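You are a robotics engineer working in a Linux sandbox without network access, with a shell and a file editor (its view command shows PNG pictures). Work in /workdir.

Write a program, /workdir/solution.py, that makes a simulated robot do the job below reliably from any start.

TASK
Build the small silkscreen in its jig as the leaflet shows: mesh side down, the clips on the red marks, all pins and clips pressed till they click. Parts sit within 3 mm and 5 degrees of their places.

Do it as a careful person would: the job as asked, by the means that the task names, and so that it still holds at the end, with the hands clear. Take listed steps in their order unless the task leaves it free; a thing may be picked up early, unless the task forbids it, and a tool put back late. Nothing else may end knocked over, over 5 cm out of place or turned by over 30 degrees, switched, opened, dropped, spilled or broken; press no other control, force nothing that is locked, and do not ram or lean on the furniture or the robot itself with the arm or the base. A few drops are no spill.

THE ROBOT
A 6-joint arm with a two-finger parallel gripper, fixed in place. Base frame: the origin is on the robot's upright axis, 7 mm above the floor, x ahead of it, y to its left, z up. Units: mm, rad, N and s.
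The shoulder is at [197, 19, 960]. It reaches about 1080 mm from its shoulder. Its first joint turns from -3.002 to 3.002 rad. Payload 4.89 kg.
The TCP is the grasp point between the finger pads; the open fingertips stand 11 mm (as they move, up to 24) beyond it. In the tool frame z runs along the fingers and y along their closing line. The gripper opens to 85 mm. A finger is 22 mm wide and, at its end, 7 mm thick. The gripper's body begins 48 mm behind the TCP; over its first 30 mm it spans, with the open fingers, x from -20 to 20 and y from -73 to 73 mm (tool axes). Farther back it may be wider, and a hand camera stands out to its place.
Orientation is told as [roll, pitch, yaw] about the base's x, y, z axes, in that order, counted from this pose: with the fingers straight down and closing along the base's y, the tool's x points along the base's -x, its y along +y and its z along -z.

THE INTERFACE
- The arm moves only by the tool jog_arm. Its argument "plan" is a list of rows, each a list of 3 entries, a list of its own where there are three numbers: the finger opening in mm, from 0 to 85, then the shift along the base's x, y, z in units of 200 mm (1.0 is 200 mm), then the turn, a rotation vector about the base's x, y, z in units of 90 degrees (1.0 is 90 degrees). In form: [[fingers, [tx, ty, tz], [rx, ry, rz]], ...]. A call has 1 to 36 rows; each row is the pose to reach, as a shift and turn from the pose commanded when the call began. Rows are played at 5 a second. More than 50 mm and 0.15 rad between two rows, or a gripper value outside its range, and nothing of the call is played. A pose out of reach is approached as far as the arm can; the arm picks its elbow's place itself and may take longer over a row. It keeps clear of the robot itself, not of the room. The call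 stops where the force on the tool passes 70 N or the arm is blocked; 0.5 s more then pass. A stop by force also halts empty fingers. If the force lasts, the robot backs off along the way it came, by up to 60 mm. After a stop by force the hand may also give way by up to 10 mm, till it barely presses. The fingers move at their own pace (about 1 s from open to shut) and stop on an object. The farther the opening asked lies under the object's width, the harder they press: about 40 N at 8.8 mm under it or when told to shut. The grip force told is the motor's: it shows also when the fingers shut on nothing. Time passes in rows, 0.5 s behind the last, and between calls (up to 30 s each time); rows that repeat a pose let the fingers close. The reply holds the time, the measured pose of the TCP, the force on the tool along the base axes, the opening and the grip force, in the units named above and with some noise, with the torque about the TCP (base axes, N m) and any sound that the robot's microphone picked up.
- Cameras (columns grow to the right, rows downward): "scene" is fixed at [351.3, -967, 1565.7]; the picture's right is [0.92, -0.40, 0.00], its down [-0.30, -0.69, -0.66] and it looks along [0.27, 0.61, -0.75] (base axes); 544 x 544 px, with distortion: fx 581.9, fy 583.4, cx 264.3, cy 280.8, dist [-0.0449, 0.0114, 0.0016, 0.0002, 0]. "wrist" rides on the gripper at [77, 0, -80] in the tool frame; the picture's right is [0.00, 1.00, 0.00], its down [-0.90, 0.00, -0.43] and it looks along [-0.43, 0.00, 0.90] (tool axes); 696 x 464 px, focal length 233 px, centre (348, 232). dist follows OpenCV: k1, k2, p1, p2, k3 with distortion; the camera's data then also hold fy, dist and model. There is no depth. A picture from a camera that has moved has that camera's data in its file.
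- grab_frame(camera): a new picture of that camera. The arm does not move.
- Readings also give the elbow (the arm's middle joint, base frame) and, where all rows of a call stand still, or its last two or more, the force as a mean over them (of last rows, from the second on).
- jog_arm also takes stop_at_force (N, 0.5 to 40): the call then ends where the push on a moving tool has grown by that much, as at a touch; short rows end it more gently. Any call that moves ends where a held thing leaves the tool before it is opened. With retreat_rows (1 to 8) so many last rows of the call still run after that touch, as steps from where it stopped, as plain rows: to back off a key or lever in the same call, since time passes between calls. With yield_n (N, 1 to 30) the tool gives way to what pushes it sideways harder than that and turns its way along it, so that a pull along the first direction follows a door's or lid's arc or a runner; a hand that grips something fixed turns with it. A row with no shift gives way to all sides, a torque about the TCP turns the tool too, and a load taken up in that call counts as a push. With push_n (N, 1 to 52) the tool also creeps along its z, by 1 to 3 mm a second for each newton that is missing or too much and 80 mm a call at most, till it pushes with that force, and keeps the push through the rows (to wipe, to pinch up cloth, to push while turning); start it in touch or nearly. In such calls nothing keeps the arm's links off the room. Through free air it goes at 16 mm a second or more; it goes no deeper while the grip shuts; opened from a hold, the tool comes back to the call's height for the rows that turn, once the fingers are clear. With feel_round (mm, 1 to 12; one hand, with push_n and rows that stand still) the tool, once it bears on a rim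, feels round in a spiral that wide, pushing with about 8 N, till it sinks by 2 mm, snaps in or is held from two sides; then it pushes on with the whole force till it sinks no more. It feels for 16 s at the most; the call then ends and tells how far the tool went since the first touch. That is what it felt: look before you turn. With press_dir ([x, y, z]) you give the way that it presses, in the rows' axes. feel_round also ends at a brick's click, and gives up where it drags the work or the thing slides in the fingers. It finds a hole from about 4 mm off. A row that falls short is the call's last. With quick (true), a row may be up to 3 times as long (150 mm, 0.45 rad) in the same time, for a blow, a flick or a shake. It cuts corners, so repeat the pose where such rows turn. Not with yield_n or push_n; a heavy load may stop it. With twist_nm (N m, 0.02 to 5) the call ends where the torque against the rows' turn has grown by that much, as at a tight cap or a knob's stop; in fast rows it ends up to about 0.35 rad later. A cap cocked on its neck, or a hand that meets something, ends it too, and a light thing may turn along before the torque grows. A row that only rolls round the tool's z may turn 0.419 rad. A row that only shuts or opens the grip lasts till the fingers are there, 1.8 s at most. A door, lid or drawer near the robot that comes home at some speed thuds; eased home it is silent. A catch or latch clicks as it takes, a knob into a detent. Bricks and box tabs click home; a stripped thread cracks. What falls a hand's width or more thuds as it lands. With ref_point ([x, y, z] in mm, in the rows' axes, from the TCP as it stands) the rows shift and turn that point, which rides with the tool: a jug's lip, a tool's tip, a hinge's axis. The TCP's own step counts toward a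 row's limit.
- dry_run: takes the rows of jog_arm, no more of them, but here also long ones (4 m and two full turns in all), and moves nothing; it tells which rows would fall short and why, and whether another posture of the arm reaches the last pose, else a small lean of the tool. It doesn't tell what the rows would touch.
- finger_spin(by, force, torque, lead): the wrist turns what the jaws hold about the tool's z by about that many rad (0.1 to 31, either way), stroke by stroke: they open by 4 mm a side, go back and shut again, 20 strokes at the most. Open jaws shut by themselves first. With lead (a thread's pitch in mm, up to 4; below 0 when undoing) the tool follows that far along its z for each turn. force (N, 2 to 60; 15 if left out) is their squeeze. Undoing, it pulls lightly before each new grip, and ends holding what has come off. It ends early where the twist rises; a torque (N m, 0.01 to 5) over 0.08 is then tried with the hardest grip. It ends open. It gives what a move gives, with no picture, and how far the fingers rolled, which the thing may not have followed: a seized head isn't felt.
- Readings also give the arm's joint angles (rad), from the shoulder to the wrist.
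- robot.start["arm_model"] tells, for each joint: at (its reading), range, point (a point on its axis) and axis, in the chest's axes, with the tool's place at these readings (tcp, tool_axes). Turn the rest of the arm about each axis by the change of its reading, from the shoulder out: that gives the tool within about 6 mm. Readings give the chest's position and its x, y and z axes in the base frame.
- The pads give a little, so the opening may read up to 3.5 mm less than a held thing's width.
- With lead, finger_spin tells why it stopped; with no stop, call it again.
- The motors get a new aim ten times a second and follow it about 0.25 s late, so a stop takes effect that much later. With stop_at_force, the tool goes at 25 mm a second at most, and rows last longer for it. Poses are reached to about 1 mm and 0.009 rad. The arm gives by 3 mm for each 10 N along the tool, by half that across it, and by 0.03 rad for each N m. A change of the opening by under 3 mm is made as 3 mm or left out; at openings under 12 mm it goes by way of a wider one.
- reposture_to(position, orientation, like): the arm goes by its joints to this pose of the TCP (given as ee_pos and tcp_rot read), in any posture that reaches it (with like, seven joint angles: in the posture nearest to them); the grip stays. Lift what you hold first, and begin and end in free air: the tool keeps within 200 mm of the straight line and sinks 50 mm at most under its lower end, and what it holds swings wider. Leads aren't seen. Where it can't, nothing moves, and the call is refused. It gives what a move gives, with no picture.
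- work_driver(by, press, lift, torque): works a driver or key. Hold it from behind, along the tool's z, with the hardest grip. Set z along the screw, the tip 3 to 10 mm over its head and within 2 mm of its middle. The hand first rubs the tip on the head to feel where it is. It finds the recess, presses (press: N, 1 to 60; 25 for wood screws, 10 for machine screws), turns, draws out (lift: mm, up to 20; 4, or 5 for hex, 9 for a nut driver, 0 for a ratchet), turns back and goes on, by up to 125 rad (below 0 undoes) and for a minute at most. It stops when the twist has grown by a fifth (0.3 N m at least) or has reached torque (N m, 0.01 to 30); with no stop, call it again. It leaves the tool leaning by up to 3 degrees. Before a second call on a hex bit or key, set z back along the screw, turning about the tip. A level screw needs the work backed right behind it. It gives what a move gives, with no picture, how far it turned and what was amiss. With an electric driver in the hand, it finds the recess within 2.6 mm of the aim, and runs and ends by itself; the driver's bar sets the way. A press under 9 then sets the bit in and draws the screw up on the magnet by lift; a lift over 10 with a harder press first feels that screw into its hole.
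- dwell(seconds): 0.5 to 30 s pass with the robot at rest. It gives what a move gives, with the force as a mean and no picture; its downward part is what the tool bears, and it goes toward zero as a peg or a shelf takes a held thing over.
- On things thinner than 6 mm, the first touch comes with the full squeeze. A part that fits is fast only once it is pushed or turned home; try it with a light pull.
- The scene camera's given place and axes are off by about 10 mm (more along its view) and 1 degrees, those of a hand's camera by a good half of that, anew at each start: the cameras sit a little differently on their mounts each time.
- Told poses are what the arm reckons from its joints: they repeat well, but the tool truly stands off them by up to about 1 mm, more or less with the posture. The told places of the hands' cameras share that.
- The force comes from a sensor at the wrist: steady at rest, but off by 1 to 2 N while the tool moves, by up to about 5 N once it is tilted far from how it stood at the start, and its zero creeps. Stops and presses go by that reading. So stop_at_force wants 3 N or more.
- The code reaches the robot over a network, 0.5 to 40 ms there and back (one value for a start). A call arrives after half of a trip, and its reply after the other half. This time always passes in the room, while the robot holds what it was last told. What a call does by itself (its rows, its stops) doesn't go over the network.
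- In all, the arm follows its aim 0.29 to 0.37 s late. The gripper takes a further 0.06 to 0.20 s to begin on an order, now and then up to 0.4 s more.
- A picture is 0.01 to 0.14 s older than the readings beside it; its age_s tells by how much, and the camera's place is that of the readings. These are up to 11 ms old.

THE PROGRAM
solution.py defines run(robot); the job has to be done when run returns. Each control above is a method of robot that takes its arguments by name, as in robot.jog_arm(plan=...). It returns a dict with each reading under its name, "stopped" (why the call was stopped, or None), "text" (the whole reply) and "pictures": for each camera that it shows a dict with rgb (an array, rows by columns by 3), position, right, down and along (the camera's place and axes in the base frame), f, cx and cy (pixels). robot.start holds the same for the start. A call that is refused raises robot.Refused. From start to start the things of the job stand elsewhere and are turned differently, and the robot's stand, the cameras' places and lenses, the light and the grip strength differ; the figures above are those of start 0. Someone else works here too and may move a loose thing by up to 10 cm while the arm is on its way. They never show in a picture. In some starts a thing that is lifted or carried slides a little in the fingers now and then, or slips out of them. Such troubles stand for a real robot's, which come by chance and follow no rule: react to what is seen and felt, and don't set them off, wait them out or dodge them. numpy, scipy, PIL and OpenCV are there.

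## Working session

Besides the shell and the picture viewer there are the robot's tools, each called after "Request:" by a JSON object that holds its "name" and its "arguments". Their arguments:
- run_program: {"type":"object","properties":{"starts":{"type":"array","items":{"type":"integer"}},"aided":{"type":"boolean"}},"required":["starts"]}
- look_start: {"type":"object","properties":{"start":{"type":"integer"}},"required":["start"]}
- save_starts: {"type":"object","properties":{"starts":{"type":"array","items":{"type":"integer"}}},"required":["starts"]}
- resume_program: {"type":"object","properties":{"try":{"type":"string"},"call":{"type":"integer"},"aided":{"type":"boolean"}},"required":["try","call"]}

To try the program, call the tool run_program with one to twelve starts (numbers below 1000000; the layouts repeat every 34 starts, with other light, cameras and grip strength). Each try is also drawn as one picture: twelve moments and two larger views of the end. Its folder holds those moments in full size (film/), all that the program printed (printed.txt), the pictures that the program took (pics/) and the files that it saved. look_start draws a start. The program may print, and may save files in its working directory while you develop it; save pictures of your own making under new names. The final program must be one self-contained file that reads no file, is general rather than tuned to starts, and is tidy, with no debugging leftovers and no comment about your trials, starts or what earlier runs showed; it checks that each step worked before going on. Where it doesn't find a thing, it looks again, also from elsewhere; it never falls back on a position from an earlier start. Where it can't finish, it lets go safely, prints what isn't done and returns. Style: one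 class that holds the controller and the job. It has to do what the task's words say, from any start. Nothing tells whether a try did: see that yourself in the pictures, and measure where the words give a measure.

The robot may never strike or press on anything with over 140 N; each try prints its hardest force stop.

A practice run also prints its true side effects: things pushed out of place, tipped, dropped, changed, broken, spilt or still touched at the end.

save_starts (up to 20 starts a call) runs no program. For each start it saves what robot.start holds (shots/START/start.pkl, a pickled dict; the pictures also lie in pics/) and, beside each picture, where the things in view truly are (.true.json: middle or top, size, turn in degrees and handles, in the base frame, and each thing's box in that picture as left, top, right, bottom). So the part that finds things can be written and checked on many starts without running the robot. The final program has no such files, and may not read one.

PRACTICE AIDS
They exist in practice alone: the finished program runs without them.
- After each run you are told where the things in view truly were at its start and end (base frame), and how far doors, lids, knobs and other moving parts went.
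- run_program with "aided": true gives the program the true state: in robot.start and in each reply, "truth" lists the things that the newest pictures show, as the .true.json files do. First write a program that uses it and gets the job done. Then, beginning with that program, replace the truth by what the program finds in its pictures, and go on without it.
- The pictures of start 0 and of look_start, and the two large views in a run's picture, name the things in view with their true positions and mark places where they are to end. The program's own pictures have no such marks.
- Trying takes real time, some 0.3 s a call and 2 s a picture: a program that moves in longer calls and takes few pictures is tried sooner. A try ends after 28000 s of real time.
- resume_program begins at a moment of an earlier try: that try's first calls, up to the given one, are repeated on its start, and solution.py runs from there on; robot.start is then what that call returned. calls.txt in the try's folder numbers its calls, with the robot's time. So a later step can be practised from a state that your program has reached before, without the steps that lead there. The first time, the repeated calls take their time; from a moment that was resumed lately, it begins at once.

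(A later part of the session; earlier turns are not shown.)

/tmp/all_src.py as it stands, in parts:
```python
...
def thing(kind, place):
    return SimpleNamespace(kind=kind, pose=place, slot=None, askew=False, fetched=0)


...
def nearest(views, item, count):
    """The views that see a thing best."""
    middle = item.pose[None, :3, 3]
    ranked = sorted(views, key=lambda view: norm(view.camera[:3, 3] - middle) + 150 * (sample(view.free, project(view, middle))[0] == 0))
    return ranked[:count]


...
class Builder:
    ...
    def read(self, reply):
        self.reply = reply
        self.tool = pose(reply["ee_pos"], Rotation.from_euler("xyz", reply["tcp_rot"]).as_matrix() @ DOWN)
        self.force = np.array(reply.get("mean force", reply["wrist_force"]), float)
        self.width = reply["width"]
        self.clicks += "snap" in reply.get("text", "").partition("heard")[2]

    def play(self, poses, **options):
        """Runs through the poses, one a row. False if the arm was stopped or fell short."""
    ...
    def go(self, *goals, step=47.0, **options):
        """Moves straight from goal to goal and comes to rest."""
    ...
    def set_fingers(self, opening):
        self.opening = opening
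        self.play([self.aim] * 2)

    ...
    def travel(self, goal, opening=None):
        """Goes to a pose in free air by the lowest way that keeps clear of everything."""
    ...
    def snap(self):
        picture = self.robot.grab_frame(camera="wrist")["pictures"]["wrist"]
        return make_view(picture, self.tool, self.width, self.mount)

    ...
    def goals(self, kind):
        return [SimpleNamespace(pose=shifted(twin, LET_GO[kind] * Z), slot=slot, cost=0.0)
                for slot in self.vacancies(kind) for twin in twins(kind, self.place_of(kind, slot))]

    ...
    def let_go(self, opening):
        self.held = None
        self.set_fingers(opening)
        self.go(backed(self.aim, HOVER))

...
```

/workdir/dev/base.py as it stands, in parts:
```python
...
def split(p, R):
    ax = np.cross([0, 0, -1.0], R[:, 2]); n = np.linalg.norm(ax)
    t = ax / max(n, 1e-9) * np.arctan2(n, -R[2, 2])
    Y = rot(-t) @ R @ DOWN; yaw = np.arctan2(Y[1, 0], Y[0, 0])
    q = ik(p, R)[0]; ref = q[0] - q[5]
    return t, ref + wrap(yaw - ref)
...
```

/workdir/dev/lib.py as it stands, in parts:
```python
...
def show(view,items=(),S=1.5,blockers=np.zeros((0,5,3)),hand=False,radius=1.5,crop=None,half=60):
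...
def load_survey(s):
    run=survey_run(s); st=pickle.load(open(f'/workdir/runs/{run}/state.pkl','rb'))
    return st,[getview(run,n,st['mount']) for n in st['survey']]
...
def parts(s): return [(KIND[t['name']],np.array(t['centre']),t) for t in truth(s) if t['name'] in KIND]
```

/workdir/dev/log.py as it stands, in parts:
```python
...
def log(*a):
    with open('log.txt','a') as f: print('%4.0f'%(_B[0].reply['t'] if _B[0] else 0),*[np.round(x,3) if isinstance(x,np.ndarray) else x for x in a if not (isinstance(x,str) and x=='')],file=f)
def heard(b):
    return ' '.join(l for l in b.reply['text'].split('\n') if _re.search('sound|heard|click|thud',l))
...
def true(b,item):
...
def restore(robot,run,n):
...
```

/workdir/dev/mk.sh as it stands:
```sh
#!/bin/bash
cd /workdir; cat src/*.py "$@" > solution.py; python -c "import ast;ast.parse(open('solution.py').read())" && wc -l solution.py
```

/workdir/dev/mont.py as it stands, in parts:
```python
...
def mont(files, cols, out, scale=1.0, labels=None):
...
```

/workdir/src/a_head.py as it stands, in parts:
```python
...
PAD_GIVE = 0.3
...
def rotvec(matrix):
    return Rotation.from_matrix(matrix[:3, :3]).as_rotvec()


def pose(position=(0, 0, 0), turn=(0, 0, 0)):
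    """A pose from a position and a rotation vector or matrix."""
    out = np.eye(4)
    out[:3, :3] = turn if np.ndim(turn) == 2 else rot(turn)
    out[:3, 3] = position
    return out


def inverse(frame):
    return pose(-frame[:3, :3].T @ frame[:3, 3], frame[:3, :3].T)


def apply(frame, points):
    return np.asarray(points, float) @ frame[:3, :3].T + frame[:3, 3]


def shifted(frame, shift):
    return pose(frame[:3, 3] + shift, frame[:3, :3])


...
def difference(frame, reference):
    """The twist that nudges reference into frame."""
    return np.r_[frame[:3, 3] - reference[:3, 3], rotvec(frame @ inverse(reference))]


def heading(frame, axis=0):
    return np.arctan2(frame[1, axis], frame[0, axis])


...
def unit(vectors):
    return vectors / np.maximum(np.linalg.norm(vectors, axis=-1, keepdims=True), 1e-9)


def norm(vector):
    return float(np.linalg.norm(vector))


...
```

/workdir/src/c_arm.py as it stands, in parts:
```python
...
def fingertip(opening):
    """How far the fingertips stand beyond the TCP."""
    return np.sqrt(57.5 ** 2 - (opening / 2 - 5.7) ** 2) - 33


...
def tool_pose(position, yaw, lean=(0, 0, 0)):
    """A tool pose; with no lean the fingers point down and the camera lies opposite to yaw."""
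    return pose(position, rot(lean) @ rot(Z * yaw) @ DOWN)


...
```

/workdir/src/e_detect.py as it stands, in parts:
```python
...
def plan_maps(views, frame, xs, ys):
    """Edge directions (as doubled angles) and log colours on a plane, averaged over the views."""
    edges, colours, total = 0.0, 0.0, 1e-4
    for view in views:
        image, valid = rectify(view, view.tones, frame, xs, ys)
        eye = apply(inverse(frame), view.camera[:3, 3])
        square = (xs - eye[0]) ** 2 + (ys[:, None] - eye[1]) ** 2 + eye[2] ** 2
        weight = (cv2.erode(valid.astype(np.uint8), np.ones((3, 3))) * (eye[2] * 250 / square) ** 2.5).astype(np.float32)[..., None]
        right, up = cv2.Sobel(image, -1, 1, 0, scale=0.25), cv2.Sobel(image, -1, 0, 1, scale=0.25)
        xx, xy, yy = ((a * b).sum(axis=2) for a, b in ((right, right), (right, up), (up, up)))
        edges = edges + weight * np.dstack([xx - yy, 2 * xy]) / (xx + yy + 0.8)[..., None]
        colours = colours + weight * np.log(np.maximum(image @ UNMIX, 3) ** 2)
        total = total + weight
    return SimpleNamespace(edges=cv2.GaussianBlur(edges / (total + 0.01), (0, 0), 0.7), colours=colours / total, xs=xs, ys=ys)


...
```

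```bash
cd /workdir && cat runs/017_start0/log.txt | cut -c1-200
```

```text
 235 (0, 0) [ 0.08 -0.03  0.35] f [-0.77 -0.45  2.6 ] None
 236     up T [-1.2  0.5 -0.4] tilt 1/0 w 15.7
 242 (1, 0) [-0.13  0.12 -0.25] f [-2.33 -1.56  1.08] None
 243     up T [-0.7  1.  -0.6] tilt 1/0 w 15.7
 249 (-1, 0) [-0.29 -0.28 -1.05] f [ 0.09 -0.59  0.19] None
 250     up T [-0.4  1.  -0.6] tilt 1/0 w 15.7
 256 (0, 1) [-0.62 -0.83  2.95] f [-0.29 -0.57 -0.79] ose now lies on the row's line, as far along as the tool got
 257     up T [-0.8  0.9 -0.2] tilt 1/0 w 15.7
 263 (0, -1) [-0.71  0.04 -0.65] f [-0.39 -0.07  0.06] None
 264     up T [-1.1  1.2 -0.3] tilt 1/0 w 15.7
 270 (2, 0) [-0.74 -0.34  4.35] f [-0.42  0.25 -0.84] ose now lies on the row's line, as far along as the tool got
 271     up T [-0.9  0.4 -0.5] tilt 1/0 w 15.7
 277 (-2, 0) [ 0.71 -0.28 -0.55] f [ 0.67 -1.53  0.54] None
 278     up T [-0.9  1.1  0.1] tilt 1/0 w 15.7
 284 (0, 2) [-0.05 -0.96  4.55] f [-0.26  0.06 -1.52] ose now lies on the row's line, as far along as the tool got
 284     up T [-0.8  1.4 -0.3] tilt 1/0 w 15.7
 290 (0, -2) [-0.68  0.54 -0.45] f [-1.9   2.67  1.03] None
 292     up T [-0.5  0.8 -0.1] tilt 1/0 w 15.7
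 297 (0, 0) [-0.29 -0.21 -0.65] f [0.34 0.08 0.43] None
 298     up T [-0.9  0.9 -0.8] tilt 1/0 w 15.7
```

```bash
cd /workdir && cat > dev/x7.py <<'EOF'
def run(robot):
    b=restore(robot,'016_start0',48); b.opening=0.0
    goal=min((g for g in b.goals('pin') if g.slot==3),key=lambda g:norm(rotvec(g.pose@inverse(b.tool@b.grip))))
    T0=goal.pose@inverse(b.grip)
    along=unit(T0[:3,0]*(1,1,0)); side=np.cross(Z,along); F=np.array([along,side,Z])
    def state(tag):
        b.snap(); b.held.pose=b.tool@b.grip; log('   ',tag,true(b,b.held),'w',b.width,[true(b,t) for t in b.built[2:]])
    for mode,a,s in (('y',2,0),('y',0,2),('y',-3,0),('f',2,0),('f',0,2),('f',3.5,0),('f',-4,0),('f',0,-4)):
        tool=shifted(T0,a*along+s*side)
        b.go(shifted(tool,13*Z)); b.play([b.aim]*3); f0=b.force
        if mode=='y': b.go(shifted(tool,-1.0*Z),step=1.0,stop_at_force=8,yield_n=1.5)
        else:
            b.go(shifted(tool,-1.0*Z),step=2.0,stop_at_force=4)
            b.play([b.aim]*3,push_n=8,feel_round=5,press_dir=[0,0,-1])
        st=b.reply['text']; d=F@difference(b.tool,T0)[:3]; tw=difference(b.tool,T0)[3:]; b.aim=b.tool
        b.play([b.aim]*3)
        log(mode,(a,s),d,tw,'f',F@(b.force-f0),[l[:230] for l in st.split('\n') if 'stop' in l or 'fe' in l or 'heard' in l])
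        state('in')
        b.go(shifted(b.aim,(T0[2,3]+18-b.aim[2,3])*Z),step=5.0); state('up')
EOF
dev/mk.sh dev/log.py dev/x7.py
```

```text
1295 solution.py
```

Request:
{"name": "resume_program", "arguments": {"try": "016_start0", "call": 144, "aided": true}}

```text
start 0: the program ran to its end; ended at 368 s after 61 calls; force stops 0; side effects: sf pin3 is still touched; picture: runs/018_start0/film.png
truly, at the start (base frame, mm): long frame bar middle [687.0, -241.0, 743.0], turned -1.0 degrees; short frame bar middle [470.0, -180.0, 743.0], turned -83.0 degrees; long frame bar middle [541.0, -201.0, 743.0], turned 96.0 degrees; short frame bar middle [724.0, -95.0, 743.0], turned -162.0 degrees; yellow mesh panel middle [739.0, -644.0, 743.0], turned -86.0 degrees; corner pin middle [493.0, -485.0, 740.0], turned 90.0 degrees; corner pin middle [490.0, -292.0, 741.0], turned 164.0 degrees; corner pin middle [634.0, -189.0, 740.0], turned -22.0 degrees; corner pin middle [558.0, -518.0, 740.0], turned 99.0 degrees; red frame clip middle [509.0, -599.0, 741.0], turned -42.0 degrees; red frame clip middle [578.0, -451.0, 741.0], turned -140.0 degrees; red frame clip middle [541.0, -676.0, 741.0], turned 50.0 degrees; red frame clip middle [621.0, -587.0, 741.0], turned -82.0 degrees
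truly, at the end (base frame, mm): long frame bar middle [764.0, -390.0, 752.0], turned -85.0 degrees; short frame bar middle [703.0, -489.0, 756.0], turned 4.0 degrees; long frame bar middle [627.0, -400.0, 764.0], turned 94.0 degrees; short frame bar middle [688.0, -301.0, 771.0], turned -176.0 degrees; yellow mesh panel middle [739.0, -644.0, 743.0], turned -86.0 degrees; corner pin middle [493.0, -485.0, 740.0], turned 90.0 degrees; corner pin middle [490.0, -292.0, 741.0], turned 164.0 degrees; corner pin middle [634.0, -189.0, 740.0], turned -22.0 degrees; corner pin middle [619.0, -306.0, 782.0], turned 152.0 degrees; red frame clip middle [509.0, -599.0, 741.0], turned -42.0 degrees; red frame clip middle [578.0, -451.0, 741.0], turned -140.0 degrees; red frame clip middle [541.0, -676.0, 741.0], turned 50.0 degrees; red frame clip middle [621.0, -587.0, 741.0], turned -82.0 degrees; silkscreen leaflet middle [927.0, -388.0, 866.0], turned -84.0 degrees; framed glass middle [752.0, 66.0, 739.0], turned 5.0 degrees
```

```bash
cd /workdir && cat runs/018_start0/log.txt | cut -c1-420
```

```text
 235 y (2, 0) [ 2.34 -0.07  9.45] [-0.   -0.01 -0.  ] f [ 0.06 -0.19  0.65] ["stopped in row 9: the force on the tool changed by as much as was asked; the commanded pose now lies on the row's line, as far along as the tool got"]
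 235     in T [-0.9  1.3  0.3] tilt 1/0 w 15.7 ['T [-0.9  0.3  0.2] tilt 0/1', 'T [-0.3 -0.1  0.1] tilt 0/1']
 236     up T [-1.   1.3 -0.1] tilt 1/0 w 15.7 ['T [-0.9  0.3  0.2] tilt 0/1', 'T [-0.3 -0.1  0.1] tilt 0/1']
 243 y (0, 2) [-0.09  1.4   1.35] [ 0.   -0.    0.01] f [-0.47  0.19 -0.84] []
 243     in T [-0.8  0.7  0.1] tilt 3/0 w 15.9 ['T [-0.9  0.3  0.2] tilt 0/1', 'T [-1.3 -0.1  1.1] tilt 1/1']
 245     up T [-1.2  0.8 -0.1] tilt 3/0 w 15.9 ['T [0.1 0.3 2.2] tilt 3/1', 'T [-1.3  0.9 11.1] tilt 7/1']
 252 y (-3, 0) [-1.4   0.16  0.45] [ 0. -0. -0.] f [ 1.07 -0.58  1.18] []
 252     in T [-0.4  0.9 -0.5] tilt 3/0 w 15.7 ['T [0.1 0.3 0.2] tilt 0/1', 'T [ 0.7 -0.1  0.1] tilt 0/1']
 254     up T [-0.4  0.9 -0.4] tilt 2/0 w 15.7 ['T [0.1 0.3 2.2] tilt 1/1', 'T [-0.3  0.9 11.1] tilt 7/1']
 278 f (2, 0) [ 2.28  0.   -4.45] [-0.03 -0.    0.05] f [ 0.87 -1.92  7.41] []
 278     in T [-0.4  0.4 -0. ] tilt 5/2 w 15.7 ['T [0.1 0.3 0.2] tilt 0/1', 'T [-1.3  0.9  0.1] tilt 0/1']
 280     up T [-0.3  0.2  0.1] tilt 4/1 w 15.7 ['T [0.1 0.3 7.2] tilt 5/1', 'T [-1.3  1.9 20.1] tilt 2/1']
 303 f (0, 2) [ 0.18 -1.39 -4.85] [-0.02  0.01  0.02] f [-2.23 -0.45  5.62] []
 303     in T [-0.2  0.8  0.6] tilt 1/1 w 15.7 ['T [0.1 0.3 0.2] tilt 0/1', 'T [0.7 0.9 0.1] tilt 0/1']
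 305     up T [0.  0.4 1.4] tilt 1/1 w 15.7 ['T [-0.9  0.3  4.2] tilt 5/1', 'T [-0.3  0.9 17.1] tilt 4/1']
 316 f (3.5, 0) [ 1.79 -0.81 -4.15] [-0.02 -0.01 -0.01] f [ 0.2  -0.17  1.52] ['stopped in row 3: it sank and bears again, or is held from two sides; the commanded pose is now the measured one']
 316     in T [-0.7  0.6  0.7] tilt 1/1 w 15.7 ['T [0.1 0.3 0.2] tilt 0/1', 'T [-1.3  0.9  0.1] tilt 0/1']
 318     up T [-1.   0.6  0.7] tilt 1/1 w 15.7 ['T [0.1 0.3 1.2] tilt 6/1', 'T [-1.3  1.9 19.1] tilt 5/1']
 341 f (-4, 0) [ 3.83 -3.67 -4.95] [-0.04 -0.02 -0.06] f [-15.1    9.24   6.35] []
 341     in T [-0.3  0.1  1.2] tilt 9/2 w 15.7 ['T [-0.9  0.3  4.2] tilt 3/1', 'T [-0.3  0.9  2.1] tilt 5/1']
 343     up T [ 0.4 -1.1  0.7] tilt 12/1 w 15.7 ['T [0.1 2.3 1.2] tilt 3/1', 'T [-2.3  6.9 15.1] tilt 2/1']
 366 f (0, -4) [ 0.85 -0.17 -4.65] [0.   0.   0.04] f [0.2  1.34 6.38] []
 366     in T [ 0.7 -0.3  1.4] tilt 5/0 w 15.7 ['T [0.1 0.3 0.2] tilt 0/1', 'T [0.7 0.9 0.1] tilt 0/1']
 368     up T [ 0.7 -0.2  1.2] tilt 4/1 w 15.7 ['T [0.1 0.3 4.2] tilt 4/1', 'T [ 0.7  0.9 19.1] tilt 3/1']
```

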